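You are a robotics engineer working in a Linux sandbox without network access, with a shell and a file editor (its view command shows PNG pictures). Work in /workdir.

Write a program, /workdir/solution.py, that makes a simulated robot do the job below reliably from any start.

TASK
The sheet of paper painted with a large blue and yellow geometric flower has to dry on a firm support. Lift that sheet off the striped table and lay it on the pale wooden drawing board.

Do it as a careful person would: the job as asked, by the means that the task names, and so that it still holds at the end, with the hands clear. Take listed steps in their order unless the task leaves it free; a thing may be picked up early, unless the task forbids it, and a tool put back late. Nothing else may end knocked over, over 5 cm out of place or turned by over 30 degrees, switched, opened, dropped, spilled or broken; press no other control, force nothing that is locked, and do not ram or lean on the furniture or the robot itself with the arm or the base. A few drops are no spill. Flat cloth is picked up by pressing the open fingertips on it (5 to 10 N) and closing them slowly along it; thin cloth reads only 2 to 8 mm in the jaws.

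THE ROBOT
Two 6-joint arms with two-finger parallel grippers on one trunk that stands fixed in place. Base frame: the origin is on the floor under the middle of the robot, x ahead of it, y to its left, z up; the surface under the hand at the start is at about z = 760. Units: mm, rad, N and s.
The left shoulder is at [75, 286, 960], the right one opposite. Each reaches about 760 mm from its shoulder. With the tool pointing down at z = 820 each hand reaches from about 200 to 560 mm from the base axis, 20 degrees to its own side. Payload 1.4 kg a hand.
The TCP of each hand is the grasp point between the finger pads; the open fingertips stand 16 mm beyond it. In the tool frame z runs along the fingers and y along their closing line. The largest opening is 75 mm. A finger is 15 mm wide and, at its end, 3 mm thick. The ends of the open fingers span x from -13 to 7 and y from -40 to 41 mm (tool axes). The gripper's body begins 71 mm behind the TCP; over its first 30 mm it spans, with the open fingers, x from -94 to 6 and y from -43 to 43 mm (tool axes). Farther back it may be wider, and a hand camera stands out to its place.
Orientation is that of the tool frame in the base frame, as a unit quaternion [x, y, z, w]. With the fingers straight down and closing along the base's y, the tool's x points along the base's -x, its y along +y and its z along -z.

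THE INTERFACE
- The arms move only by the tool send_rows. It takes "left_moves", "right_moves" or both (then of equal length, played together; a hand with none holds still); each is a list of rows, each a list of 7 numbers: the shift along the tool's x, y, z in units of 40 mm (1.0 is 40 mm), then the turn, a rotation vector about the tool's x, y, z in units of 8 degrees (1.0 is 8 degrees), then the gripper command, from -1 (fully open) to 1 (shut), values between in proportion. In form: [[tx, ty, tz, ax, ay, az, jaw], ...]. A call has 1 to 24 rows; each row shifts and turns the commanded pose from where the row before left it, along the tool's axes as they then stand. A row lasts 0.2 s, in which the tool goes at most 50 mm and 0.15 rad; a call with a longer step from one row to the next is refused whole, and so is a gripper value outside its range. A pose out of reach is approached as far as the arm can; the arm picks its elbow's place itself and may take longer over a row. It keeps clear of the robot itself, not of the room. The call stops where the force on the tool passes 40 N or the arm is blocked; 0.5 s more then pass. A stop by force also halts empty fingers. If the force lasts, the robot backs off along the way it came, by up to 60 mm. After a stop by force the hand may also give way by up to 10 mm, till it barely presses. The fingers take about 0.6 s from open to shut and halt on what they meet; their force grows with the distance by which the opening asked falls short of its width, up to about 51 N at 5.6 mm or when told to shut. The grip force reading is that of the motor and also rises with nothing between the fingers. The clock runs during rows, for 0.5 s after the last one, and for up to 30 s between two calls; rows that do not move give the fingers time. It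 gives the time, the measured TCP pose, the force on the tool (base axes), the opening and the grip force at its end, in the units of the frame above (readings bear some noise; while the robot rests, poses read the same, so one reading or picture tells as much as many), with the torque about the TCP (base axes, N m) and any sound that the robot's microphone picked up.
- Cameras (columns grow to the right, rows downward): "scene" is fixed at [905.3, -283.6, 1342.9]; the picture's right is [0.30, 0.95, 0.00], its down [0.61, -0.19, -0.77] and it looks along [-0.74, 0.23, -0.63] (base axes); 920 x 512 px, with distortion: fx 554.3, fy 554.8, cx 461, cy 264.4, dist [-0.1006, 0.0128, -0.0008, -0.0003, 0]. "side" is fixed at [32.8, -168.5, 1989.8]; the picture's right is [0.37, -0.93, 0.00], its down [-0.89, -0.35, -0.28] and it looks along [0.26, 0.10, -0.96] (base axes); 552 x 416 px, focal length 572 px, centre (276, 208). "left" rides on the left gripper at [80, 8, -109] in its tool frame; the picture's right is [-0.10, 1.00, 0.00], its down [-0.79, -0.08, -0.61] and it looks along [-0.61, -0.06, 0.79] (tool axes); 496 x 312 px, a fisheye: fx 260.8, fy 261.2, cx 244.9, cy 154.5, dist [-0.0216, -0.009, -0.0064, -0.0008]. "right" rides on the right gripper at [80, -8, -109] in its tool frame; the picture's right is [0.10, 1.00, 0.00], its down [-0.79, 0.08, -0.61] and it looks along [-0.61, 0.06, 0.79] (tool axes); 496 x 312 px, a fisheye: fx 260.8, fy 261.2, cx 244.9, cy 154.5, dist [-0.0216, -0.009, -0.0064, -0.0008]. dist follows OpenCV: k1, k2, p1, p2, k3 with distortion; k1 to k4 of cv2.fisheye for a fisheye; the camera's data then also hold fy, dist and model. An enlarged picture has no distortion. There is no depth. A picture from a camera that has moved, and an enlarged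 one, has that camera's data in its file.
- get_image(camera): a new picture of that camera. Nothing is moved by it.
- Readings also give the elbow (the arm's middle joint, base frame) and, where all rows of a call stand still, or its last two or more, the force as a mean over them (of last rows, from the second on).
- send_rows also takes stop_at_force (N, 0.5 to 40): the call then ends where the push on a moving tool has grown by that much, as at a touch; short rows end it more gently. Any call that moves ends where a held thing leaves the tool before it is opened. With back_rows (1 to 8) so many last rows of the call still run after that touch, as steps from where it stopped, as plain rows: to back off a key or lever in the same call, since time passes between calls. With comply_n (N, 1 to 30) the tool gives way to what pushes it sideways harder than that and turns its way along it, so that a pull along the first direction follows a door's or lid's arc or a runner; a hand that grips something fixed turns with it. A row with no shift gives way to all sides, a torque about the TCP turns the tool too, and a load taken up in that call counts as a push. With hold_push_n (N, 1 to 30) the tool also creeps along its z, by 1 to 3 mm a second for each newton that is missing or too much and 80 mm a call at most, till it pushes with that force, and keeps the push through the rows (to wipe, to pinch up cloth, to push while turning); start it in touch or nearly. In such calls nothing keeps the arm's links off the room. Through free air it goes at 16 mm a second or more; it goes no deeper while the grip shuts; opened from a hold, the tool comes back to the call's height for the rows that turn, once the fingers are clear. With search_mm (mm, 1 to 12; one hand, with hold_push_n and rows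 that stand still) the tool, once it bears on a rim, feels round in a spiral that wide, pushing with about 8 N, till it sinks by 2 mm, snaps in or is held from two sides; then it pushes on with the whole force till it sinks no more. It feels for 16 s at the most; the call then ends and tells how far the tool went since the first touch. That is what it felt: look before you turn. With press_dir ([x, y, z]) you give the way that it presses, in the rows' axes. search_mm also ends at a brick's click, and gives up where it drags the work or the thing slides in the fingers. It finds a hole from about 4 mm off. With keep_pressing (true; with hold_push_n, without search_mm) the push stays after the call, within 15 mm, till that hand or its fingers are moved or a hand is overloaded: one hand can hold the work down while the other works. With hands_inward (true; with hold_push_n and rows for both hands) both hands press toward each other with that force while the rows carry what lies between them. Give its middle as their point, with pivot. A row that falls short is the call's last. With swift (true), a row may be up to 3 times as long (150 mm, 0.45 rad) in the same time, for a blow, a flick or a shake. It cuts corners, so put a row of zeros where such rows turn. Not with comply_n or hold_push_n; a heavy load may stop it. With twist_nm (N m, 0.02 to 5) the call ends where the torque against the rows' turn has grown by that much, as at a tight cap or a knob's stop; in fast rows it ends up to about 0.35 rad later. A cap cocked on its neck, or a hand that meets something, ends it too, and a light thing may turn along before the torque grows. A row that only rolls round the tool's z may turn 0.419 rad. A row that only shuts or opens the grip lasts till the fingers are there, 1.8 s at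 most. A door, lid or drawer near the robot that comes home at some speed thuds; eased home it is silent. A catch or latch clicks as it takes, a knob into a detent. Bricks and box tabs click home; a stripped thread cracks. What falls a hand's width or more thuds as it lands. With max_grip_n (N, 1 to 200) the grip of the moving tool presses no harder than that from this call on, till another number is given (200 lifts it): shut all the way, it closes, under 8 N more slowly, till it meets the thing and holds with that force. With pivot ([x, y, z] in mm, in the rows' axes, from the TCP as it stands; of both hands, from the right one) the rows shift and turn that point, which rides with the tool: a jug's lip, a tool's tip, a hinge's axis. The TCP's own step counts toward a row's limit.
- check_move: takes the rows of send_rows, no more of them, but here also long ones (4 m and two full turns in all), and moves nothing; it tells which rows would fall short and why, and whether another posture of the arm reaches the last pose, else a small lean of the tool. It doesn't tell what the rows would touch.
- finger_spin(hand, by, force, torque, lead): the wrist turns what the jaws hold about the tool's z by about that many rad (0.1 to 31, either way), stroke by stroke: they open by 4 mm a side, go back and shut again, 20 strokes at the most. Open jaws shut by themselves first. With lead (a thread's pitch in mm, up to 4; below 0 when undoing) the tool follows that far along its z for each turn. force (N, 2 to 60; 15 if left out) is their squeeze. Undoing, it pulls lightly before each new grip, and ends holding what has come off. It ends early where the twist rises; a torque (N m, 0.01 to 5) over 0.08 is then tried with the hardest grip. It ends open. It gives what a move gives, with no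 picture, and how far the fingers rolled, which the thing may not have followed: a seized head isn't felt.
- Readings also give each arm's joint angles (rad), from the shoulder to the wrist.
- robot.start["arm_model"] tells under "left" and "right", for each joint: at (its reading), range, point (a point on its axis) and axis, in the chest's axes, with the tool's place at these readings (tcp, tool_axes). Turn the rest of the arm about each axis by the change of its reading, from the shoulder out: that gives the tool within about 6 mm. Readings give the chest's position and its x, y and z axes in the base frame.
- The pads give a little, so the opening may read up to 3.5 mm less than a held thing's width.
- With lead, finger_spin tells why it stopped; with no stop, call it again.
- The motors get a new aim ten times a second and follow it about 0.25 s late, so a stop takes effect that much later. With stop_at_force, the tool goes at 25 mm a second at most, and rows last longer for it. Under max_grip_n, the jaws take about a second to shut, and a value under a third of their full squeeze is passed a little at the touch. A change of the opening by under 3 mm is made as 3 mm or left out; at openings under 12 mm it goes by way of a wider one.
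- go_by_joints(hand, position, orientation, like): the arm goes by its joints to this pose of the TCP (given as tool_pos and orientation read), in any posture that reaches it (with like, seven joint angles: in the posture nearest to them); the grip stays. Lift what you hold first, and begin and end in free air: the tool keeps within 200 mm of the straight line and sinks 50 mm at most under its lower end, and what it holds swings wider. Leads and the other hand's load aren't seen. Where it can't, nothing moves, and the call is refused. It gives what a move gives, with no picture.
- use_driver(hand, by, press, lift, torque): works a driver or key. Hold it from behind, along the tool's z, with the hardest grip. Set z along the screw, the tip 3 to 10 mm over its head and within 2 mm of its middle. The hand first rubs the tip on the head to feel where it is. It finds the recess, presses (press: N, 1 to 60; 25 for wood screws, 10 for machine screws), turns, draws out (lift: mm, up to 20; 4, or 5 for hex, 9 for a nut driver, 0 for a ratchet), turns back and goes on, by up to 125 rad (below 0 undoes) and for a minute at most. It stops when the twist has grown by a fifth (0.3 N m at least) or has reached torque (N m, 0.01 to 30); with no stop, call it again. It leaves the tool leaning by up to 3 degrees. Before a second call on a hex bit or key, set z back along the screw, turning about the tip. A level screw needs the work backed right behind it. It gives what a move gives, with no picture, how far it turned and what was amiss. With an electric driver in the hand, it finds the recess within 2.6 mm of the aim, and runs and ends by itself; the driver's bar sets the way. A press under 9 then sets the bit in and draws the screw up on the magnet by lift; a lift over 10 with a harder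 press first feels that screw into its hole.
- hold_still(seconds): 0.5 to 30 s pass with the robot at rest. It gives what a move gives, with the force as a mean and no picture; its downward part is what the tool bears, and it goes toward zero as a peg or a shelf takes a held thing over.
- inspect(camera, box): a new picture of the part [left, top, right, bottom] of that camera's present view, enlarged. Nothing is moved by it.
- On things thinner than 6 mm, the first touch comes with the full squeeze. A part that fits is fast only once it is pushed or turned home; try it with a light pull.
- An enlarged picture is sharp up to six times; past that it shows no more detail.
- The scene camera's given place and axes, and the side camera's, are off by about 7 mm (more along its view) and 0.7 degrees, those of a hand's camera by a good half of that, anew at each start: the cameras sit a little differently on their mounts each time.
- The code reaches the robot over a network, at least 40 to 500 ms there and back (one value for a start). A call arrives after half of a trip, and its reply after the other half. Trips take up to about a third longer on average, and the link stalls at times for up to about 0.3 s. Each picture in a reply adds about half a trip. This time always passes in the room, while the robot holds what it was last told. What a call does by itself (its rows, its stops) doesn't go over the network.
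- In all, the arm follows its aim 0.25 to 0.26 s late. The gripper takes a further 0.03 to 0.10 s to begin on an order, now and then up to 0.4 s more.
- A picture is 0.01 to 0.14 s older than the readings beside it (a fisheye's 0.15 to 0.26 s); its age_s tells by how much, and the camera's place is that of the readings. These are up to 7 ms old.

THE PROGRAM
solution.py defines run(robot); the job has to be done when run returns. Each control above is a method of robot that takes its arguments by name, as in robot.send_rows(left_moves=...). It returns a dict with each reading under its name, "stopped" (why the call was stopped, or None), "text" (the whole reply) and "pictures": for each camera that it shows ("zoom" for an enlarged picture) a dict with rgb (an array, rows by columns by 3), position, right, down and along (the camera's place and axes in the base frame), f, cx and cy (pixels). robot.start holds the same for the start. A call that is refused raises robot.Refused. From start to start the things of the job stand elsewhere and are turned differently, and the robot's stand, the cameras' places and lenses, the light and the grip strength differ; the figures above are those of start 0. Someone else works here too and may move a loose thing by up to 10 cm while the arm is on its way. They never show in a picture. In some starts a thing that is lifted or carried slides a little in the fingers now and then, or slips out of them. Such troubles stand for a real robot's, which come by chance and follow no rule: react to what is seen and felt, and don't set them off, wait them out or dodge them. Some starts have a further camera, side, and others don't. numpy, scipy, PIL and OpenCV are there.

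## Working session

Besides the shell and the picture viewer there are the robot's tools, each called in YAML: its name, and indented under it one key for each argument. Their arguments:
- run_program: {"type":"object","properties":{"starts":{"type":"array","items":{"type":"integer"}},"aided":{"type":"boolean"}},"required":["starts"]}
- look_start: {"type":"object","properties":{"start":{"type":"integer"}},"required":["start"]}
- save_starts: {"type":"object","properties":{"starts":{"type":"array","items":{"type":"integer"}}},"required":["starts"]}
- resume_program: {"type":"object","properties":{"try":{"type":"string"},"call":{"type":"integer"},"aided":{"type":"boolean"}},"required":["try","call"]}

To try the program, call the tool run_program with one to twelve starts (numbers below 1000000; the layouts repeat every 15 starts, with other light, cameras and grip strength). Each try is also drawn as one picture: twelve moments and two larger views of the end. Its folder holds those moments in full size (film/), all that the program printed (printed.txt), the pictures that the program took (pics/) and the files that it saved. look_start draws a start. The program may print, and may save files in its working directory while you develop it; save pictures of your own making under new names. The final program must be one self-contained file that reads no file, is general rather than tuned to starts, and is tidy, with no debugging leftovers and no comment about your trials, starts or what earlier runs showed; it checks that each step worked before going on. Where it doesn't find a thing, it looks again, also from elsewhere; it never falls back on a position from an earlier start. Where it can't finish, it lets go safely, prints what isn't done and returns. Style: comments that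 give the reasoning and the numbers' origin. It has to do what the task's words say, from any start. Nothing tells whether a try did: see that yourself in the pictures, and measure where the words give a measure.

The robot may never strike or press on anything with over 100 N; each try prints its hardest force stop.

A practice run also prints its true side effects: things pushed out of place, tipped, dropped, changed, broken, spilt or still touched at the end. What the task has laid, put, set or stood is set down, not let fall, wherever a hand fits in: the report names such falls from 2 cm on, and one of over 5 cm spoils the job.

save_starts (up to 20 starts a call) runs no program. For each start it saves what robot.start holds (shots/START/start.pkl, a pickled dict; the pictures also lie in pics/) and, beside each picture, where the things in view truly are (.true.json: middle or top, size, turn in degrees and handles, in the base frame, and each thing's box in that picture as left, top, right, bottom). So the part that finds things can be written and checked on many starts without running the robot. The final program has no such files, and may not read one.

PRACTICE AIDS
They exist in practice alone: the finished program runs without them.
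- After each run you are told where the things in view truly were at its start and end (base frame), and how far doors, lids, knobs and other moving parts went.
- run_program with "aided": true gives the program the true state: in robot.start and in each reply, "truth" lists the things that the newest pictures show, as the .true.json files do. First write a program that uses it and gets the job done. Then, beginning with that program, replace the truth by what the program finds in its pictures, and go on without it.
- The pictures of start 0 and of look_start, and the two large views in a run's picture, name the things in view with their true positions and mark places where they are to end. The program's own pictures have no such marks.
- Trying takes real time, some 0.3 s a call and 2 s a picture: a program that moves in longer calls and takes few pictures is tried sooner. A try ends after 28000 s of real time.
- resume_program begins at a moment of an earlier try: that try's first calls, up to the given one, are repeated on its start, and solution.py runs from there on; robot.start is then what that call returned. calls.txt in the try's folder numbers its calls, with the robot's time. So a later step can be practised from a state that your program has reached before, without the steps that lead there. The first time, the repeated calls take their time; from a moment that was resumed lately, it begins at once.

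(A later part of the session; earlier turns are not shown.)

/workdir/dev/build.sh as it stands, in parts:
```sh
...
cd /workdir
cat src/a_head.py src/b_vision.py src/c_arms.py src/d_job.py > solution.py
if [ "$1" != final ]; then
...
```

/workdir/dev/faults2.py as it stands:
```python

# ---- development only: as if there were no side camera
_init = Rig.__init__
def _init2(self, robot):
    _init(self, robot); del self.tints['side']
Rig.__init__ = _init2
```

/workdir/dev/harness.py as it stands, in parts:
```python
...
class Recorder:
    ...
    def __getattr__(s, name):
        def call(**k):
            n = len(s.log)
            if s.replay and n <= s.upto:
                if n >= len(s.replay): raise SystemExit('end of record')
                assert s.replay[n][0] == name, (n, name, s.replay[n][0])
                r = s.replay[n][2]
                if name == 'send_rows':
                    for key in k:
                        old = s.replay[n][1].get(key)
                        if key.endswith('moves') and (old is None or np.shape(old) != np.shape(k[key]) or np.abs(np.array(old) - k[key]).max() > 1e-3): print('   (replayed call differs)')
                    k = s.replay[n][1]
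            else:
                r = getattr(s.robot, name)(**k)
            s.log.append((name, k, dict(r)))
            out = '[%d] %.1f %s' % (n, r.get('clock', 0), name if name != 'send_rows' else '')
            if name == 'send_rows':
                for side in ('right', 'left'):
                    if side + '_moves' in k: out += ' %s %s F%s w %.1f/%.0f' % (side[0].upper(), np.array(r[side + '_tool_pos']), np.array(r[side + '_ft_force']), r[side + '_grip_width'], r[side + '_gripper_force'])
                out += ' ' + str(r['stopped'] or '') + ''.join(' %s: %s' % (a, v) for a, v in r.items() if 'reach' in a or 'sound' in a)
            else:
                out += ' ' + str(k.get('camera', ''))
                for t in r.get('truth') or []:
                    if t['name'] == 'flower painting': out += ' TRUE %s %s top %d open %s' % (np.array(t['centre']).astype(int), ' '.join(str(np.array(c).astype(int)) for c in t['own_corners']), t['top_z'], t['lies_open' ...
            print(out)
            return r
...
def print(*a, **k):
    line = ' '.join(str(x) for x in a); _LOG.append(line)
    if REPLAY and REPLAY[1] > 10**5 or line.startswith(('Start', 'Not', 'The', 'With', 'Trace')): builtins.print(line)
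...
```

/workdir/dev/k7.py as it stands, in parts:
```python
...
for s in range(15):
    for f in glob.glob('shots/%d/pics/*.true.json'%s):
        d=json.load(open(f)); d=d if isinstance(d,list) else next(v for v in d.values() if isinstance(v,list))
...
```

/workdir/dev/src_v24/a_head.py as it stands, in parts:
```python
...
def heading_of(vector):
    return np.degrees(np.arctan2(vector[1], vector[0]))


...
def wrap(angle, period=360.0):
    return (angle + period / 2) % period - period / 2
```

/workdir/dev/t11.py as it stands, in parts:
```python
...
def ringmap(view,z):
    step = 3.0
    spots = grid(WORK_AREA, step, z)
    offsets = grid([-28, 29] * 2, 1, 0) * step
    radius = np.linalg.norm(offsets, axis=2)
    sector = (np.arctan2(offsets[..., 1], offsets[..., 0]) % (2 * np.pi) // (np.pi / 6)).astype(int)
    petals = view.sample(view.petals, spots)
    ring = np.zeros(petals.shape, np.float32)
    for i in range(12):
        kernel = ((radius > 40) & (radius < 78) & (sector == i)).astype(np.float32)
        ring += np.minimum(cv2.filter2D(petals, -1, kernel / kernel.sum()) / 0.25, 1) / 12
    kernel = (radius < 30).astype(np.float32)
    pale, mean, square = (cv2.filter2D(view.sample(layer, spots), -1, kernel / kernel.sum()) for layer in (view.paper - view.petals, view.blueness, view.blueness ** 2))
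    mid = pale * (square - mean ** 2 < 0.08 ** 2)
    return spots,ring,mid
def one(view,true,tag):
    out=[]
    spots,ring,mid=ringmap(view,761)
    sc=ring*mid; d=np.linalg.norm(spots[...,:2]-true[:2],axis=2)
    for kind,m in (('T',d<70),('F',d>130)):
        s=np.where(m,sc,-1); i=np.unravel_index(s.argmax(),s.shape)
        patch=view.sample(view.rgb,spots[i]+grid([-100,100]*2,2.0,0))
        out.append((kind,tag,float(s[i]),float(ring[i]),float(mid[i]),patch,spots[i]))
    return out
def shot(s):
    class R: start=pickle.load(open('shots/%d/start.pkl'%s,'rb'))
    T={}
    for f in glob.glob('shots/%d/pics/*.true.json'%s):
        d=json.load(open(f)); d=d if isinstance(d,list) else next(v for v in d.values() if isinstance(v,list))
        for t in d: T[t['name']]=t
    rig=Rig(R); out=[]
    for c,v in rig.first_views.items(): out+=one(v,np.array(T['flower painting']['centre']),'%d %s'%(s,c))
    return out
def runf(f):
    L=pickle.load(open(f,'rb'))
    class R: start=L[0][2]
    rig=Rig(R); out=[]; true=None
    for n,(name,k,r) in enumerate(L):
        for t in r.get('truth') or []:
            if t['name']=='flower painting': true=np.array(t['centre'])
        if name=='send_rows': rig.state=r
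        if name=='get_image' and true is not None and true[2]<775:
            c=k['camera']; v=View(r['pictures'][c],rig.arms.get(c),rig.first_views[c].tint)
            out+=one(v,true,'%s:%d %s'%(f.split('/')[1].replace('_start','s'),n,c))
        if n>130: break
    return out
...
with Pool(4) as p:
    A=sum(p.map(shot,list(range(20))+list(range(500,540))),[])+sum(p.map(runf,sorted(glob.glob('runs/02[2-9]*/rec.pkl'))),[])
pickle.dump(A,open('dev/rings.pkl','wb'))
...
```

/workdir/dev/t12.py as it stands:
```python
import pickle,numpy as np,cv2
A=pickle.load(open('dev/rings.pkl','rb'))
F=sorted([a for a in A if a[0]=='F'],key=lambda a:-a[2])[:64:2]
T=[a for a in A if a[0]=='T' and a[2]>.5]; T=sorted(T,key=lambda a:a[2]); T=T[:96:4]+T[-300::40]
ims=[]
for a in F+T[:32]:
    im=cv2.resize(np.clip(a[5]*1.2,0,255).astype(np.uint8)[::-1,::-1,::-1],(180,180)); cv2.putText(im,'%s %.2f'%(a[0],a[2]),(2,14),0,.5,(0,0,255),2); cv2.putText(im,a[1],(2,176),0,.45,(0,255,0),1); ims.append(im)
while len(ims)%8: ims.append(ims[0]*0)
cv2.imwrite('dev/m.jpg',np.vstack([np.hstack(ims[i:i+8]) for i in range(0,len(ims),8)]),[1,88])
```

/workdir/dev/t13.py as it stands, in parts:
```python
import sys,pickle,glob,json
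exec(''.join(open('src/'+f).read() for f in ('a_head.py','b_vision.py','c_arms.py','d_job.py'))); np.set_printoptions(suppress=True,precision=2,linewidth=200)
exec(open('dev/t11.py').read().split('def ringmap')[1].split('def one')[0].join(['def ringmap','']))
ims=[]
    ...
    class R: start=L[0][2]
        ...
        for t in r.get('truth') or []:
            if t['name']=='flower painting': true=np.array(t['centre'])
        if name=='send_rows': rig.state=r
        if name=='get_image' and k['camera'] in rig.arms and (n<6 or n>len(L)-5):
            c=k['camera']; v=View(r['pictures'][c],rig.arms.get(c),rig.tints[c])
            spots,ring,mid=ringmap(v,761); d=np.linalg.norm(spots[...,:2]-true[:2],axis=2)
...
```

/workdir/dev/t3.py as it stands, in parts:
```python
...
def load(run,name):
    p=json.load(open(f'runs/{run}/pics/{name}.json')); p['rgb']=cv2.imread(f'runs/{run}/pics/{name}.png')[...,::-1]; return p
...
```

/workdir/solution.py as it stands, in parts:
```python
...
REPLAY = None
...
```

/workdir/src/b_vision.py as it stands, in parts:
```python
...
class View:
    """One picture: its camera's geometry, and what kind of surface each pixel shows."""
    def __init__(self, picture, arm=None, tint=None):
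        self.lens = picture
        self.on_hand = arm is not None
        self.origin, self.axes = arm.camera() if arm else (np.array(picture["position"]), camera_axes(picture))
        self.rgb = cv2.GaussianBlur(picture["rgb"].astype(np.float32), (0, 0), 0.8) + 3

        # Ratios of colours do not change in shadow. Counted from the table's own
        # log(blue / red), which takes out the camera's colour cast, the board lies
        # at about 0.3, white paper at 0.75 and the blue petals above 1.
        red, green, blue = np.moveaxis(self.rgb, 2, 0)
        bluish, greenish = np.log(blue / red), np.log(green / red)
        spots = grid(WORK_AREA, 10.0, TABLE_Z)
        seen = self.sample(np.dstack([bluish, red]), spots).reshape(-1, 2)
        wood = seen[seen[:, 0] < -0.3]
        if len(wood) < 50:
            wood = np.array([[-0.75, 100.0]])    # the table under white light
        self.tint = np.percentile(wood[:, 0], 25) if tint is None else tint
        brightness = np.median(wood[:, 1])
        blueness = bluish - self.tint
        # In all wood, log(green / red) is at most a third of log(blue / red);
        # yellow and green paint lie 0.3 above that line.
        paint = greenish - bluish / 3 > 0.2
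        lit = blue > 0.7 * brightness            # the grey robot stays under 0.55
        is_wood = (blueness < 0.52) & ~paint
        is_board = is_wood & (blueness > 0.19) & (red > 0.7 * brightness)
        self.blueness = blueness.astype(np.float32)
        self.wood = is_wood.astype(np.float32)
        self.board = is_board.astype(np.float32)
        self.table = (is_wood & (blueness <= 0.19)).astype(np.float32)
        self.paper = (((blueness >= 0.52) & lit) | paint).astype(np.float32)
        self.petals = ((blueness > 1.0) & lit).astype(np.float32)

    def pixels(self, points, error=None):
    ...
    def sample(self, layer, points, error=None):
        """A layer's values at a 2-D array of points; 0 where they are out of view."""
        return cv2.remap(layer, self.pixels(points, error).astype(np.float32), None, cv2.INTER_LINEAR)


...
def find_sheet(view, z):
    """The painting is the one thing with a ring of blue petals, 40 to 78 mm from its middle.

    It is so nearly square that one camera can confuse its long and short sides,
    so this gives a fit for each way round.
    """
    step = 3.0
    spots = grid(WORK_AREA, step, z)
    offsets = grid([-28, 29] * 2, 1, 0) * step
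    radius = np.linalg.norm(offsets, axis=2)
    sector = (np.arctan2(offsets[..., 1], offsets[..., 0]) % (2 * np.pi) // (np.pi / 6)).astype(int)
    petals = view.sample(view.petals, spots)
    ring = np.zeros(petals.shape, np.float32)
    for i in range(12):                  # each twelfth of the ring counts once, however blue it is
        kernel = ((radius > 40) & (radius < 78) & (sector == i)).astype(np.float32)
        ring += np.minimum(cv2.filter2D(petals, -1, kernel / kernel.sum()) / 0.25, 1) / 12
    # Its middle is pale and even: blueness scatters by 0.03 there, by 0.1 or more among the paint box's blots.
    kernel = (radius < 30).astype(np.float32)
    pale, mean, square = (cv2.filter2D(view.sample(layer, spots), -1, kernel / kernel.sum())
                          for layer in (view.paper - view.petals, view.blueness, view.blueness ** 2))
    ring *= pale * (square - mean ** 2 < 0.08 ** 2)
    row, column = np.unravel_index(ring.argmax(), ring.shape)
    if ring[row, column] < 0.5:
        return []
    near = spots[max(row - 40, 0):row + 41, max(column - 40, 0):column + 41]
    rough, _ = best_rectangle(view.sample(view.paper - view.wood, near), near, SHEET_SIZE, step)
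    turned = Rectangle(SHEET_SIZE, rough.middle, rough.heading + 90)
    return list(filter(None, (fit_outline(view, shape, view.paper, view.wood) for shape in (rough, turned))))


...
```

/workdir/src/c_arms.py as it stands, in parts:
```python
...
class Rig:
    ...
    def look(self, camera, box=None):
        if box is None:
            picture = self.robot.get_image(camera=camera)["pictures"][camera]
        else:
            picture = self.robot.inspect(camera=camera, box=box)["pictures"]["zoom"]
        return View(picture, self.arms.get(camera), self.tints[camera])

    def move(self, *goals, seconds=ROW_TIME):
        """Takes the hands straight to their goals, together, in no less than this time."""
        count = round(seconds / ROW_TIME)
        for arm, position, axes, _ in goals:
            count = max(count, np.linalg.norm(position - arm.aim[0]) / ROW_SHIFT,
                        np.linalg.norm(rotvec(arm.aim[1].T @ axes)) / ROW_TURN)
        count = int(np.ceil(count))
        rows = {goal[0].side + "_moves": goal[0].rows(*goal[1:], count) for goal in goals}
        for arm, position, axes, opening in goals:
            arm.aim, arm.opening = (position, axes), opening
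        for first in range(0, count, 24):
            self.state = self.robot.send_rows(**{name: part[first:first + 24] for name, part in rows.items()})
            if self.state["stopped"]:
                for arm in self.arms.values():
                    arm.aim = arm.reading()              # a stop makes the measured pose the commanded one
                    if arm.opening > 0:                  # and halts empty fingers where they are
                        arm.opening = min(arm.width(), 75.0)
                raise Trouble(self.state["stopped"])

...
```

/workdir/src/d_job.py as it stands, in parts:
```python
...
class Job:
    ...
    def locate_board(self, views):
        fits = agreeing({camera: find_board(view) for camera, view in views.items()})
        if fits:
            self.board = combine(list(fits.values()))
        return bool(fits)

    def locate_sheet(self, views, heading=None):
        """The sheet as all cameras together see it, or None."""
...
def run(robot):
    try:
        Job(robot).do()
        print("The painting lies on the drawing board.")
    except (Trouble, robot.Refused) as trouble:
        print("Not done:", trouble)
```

View /workdir/dev/m.jpg

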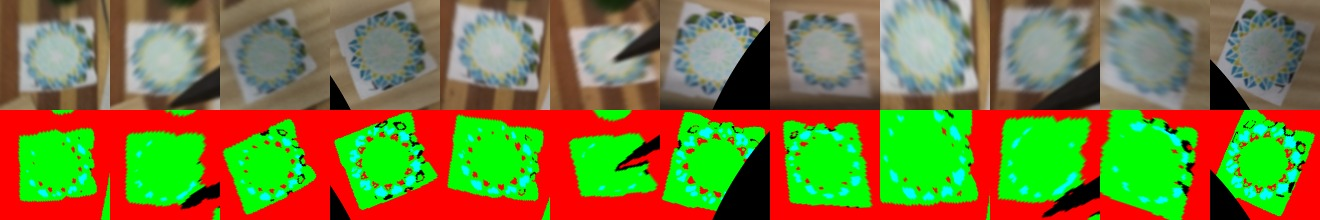

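```bash
cd /workdir; python3 - <<'E'
s=open('dev/t11.py').read()
a=s.index("    petals = view.sample"); b=s.index("def one(")
s=s[:a]+'''    blueness = view.sample(view.blueness * view.paper, spots)
    disc = (radius < 30) / np.sum(radius < 30)
    mean, square = cv2.filter2D(blueness, -1, disc), cv2.filter2D(blueness ** 2, -1, disc)
    ring = 0
    for i in range(12):
        bluest = cv2.dilate(blueness, np.uint8((radius > 45) & (radius < 72) & (sector == i)))
        ring = ring + np.clip((bluest - mean - 0.08) / 0.08, 0, 1) / 12
    mid = (square - mean ** 2 < 0.08 ** 2) * (mean > 0.55)
    return spots,ring,mid
'''+s[b:]
s=s.replace("for c,v in rig.first_views.items(): out+=one(v,","for c,p in R.start['pictures'].items(): out+=one(View(p,rig.arms.get(c)),").replace("rig.first_views[c].tint","rig.tints[c]").replace("d<70","d<100").replace("d>130","d>150")
open('dev/t11.py','w').write(s)
E
python3 dev/t11.py; python3 dev/t13.py runs/029 | cut -c1-70;  python3 dev/t12.py
```

```text
T scene 181 [ 10   0   0   0   0   0   0   0  20   1 150]
T side 130 [  1   0   0   0   0   0   0   0   0   3 126]
T right 179 [ 12   0   1   0   8   2   7   9   5   6 129]
T left 181 [105   0   2   0   1   0   4   4   6   3  56]
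F scene 181 [139  20  19   1   1   1   0   0   0   0   0]
F side 130 [77 32 17  3  1  0  0  0  0  0  0]
F right 179 [124  35  16   2   2   0   0   0   0   0   0]
F left 181 [152  17   7   2   1   2   0   0   0   0   0]
029_start506 3 right ring 1.00 mid 1.00 off [-51. -27.] b mid 0.73 [0.
029_start506 4 left ring 1.00 mid 1.00 off [-42.  12.] b mid 0.76 [0.6
029_start506 48 right ring 1.00 mid 1.00 off [-34. -38.] b mid 0.73 [0
029_start506 49 left ring 1.00 mid 1.00 off [-31.  -2.] b mid 0.76 [0.
029_start525 3 right ring 1.00 mid 1.00 off [  5. -10.] b mid 0.74 [0.
029_start525 4 left ring 0.92 mid 1.00 off [-43.  77.] b mid 0.76 [0.4
029_start525 56 right ring 0.98 mid 1.00 off [24. 67.] b mid 0.77 [0.5
029_start525 57 left ring 1.00 mid 1.00 off [-21. -11.] b mid 0.78 [0.
029_start529 3 right ring 0.75 mid 1.00 off [63. 36.] b mid 0.76 [0.68
029_start529 4 left ring 1.00 mid 1.00 off [  6. -36.] b mid 0.77 [0.7
029_start529 52 right ring 1.00 mid 1.00 off [48. 65.] b mid 0.77 [0.7
029_start529 53 left ring 1.00 mid 1.00 off [ -3. -22.] b mid 0.78 [0./workdir/dev/t11.py:15: RuntimeWarning: overflow encountered in divide
  ring = ring + np.clip((bluest - mean - 0.08) / 0.08, 0, 1) / 12
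/workdir/dev/t11.py:15: RuntimeWarning: overflow encountered in divide
  ring = ring + np.clip((bluest - mean - 0.08) / 0.08, 0, 1) / 12
/workdir/dev/t11.py:15: RuntimeWarning: overflow encountered in divide
  ring = ring + np.clip((bluest - mean - 0.08) / 0.08, 0, 1) / 12
/workdir/dev/t11.py:15: RuntimeWarning: overflow encountered in divide
  ring = ring + np.clip((bluest - mean - 0.08) / 0.08, 0, 1) / 12
<string>:13: RuntimeWarning: overflow encountered in divide
```

View /workdir/dev/m.jpg

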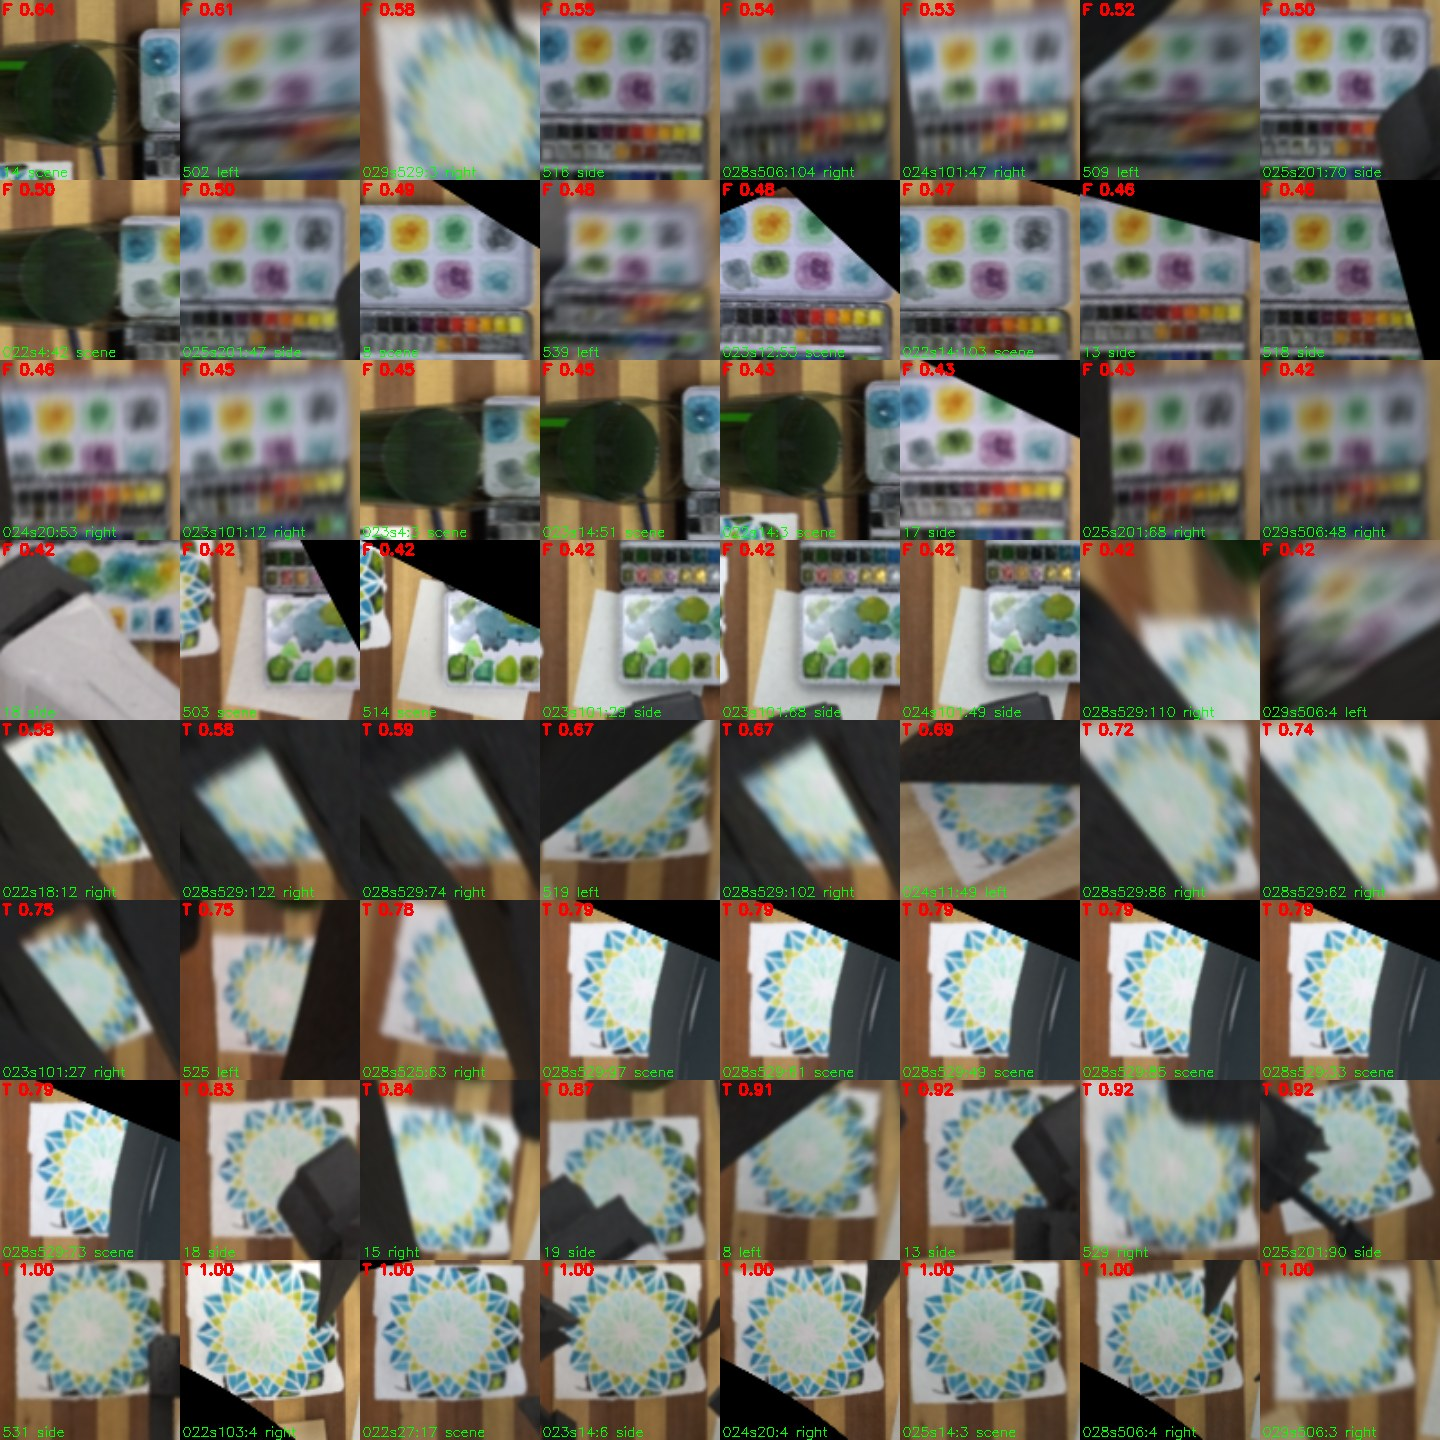

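```bash
cd /workdir; python3 - <<'E'
s=open('src/b_vision.py').read()
s=s.replace("""        self.petals = ((blueness > 1.0) & lit).astype(np.float32)
""","")
s=s.replace("self.blueness = blueness.astype(np.float32)","self.blueness = (blueness * lit).astype(np.float32)")
s=s.replace("at about 0.3, white paper at 0.75 and the blue petals above 1.","at about 0.3, white paper at 0.75 and the blue petals at 1 or more.")
a=s.index("    petals = view.sample(view.petals"); b=s.index("    near = spots[max(row")
s=s[:a]+'''    blueness = view.sample(view.blueness, spots)
    disc = (radius < 30) / np.sum(radius < 30)
    middle, squared = cv2.filter2D(blueness, -1, disc), cv2.filter2D(blueness ** 2, -1, disc)
    ring = np.zeros(blueness.shape)
    for i in range(12):                  # even from afar, each twelfth has a spot 0.16 bluer than the middle
        bluest = cv2.dilate(blueness, np.uint8((radius > 45) & (radius < 72) & (sector == i)))
        ring += np.interp(bluest - middle, [0.08, 0.16], [0, 1 / 12])
    # The middle is pale and even: it scatters by 0.03, the paint box's blots by 0.1 or more.
    ring *= (middle > 0.55) & (squared - middle ** 2 < 0.08 ** 2)
    row, column = np.unravel_index(ring.argmax(), ring.shape)
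    if ring[row, column] < 0.7:          # parts of the paint box reach 0.6
        return []
'''+s[b:]
s=s.replace("a ring of blue petals, 40 to 78 mm from its middle","a ring of blue petals, 45 to 72 mm from its middle")
open('src/b_vision.py','w').write(s)
E
cat > dev/t14.py <<'E'
import sys,pickle,glob,json
exec(''.join(open('src/'+f).read() for f in ('a_head.py','b_vision.py','c_arms.py','d_job.py'))); np.set_printoptions(suppress=True,precision=0,linewidth=200)
def ev(j,views,t,tag):
    out=[]
    c=np.array(t['own_corners']); true=c.mean(0); h=heading_of((c[2]+c[3]-c[0]-c[1]))
    for drop in ((),('side',),('side','scene')):
        v={k:w for k,w in views.items() if k not in drop}
        s=j.locate_sheet(v)
        out.append((tag,len(drop),None if s is None else np.linalg.norm((s.middle-true)[:2]),None if s is None else wrap(s.heading-h,180),'/'.join(k[:2] for k in j.sightings)))
    return out
def shot(s):
    class R: start=pickle.load(open('shots/%d/start.pkl'%s,'rb'))
    T={}
    for f in glob.glob('shots/%d/pics/*.true.json'%s):
        d=json.load(open(f)); d=d if isinstance(d,list) else next(v for v in d.values() if isinstance(v,list))
        for t in d: T[t['name']]=t
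    j=Job(R); v={c:View(p,j.rig.arms.get(c)) for c,p in R.start['pictures'].items()}; j.locate_board(v)
    return ev(j,v,T['flower painting'],'S%d'%s)
def runf(f):
    L=pickle.load(open(f,'rb'))
    class R: start=L[0][2]
    j=Job(R); rig=j.rig; out=[]; true=None; v={}
    j.locate_board({c:View(p,j.rig.arms.get(c)) for c,p in R.start['pictures'].items()})
    for n,(name,k,r) in enumerate(L+[('end',{},{})]):
        if name!='get_image' and v:
            if 'right' in v and true['top_z']<780: out+=ev(j,v,true,'%s:%d'%(f.split('/')[1].replace('_start','s'),n))
            v={}
        for t in r.get('truth') or []:
            if t['name']=='flower painting': true=t
        if name=='send_rows': rig.state=r
        if name=='get_image': c=k['camera']; v[c]=View(r['pictures'][c],rig.arms.get(c),rig.tints[c])
        if n>110: break
    return out
from multiprocessing import Pool
cv2.setNumThreads(1)
with Pool(4) as p:
    A=sum(p.map(shot,list(range(20))+list(range(500,540))),[])+sum(p.map(runf,sorted(glob.glob('runs/02[2-9]*/rec.pkl')+glob.glob('runs/03*/rec.pkl'))),[])
for d in range(3):
    X=[a for a in A if a[1]==d]; Y=np.array([a[2:4] for a in X if a[2] is not None])
    print(d,len(X),'missed',len(X)-len(Y),np.percentile(Y[:,0],[50,90,99,100]),np.percentile(abs(Y[:,1]),[50,90,99,100]))
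    print('   ',[(a[0],a[2] and round(a[2]),a[3] and round(a[3]),a[4]) for a in X if (a[2] is None and d<2) or (a[2] is not None and (a[2]>(25,25,45)[d] or abs(a[3])>10))])
E
time python3 dev/t14.py
```

```text
0 172 missed 0 [ 8. 14. 19. 22.] [0. 1. 3. 3.]
    []
1 172 missed 0 [ 9. 15. 22. 25.] [ 1.  1.  3. 89.]
    [('025s201:71', 21, -89, 'sc/ri')]
2 172 missed 26 [12. 33. 43. 70.] [ 1. 87. 90. 90.]
    [('S2', 29, -86, 'ri'), ('S3', 44, 90, 'ri'), ('S11', 31, -87, 'ri'), ('S507', 25, -90, 'ri'), ('S508', 38, -88, 'ri'), ('S528', 39, 89, 'ri'), ('S537', 30, -89, 'ri'), ('S538', 30, -88, 'ri/le'), ('022s110:51', 33, -89, 'ri'), ('022s18:64', 34, 90, 'ri'), ('022s4:46', 32, 90, 'ri'), ('023s101:30', 30, -75, 'ri'), ('024s20:56', 34, -90, 'ri'), ('024s303:56', 35, 90, 'ri'), ('024s35:58', 42, -89, 'ri'), ('025s201:71', 25, -87, 'ri'), ('025s4:50', 33, 89, 'ri'), ('028s525:83', 70, 84, 'ri'), ('028s529:88', 31, -89, 'ri')]
real	3m25.132s
user	6m40.706s
sys	0m2.899s
```

```bash
cd /workdir; cat > dev/replay2.py <<'E'
import sys
src=''.join(open('/workdir/src/'+f).read() for f in ('a_head.py','b_vision.py','c_arms.py','d_job.py'))+open('/workdir/dev/harness.py').read()+open('/workdir/dev/faults2.py').read()
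exec(src); REPLAY=('/workdir/runs/%s/rec.pkl'%sys.argv[1],10**6); run(None)
E
for s in 506 529 525; do timeout 100 python3 dev/replay2.py 029_start$s 2>&1 | grep -E '^(sheet|Stock|The|Start|Not|With|correct)' | head -6; done; rm -rf dev/src_v29; cp -r src dev/src_v29; dev/build.sh
```

```text
sheet scene [640. -58.] 3; right [642. -60.] 3; left [624. -91.] -0;
Stock [644. -63. 761.] [366. 102. 766.] -185.0
The pick: heading 48 pull 16 lean 60
sheet scene [638. -59.] 3; right [640. -60.] 3; left [636. -77.] -1;
correct right [-0.2  2.8  6.1] [ 2.2  0.1 -0.1]
correct left [-4.2  9.9  7.3] [-0.4  2.4  4. ]
sheet right [637. -64.] 1; left [625. -88.] 0;
Stock [635. -71. 761.] [381. 214. 766.] -198.0
The pick: heading 46 pull 0 lean 52
sheet right [641. -66.] 1; left [635. -75.] -1;
correct right [-11.2  -1.1   3. ] [ 0.8  5.6 -0.4]
correct left [-1.2  4.6  3.3] [-0.2  4.5  1.4]
sheet scene [ 584. -118.] 2; right [ 607. -148.] -6; left [ 617. -113.] 4;
Stock [ 590. -119.  761.] [263. -75. 766.] -273.0
The pick: heading 47 pull 8 lean 52
sheet right [ 613. -132.] -7; left [ 610. -113.] 3;
correct right [ 0.8 -1.3  7.3] [-1.7  0.2  5.4]
correct left [ 5.5 -2.7 26.6] [-1.  -2.2 -4.5]
```

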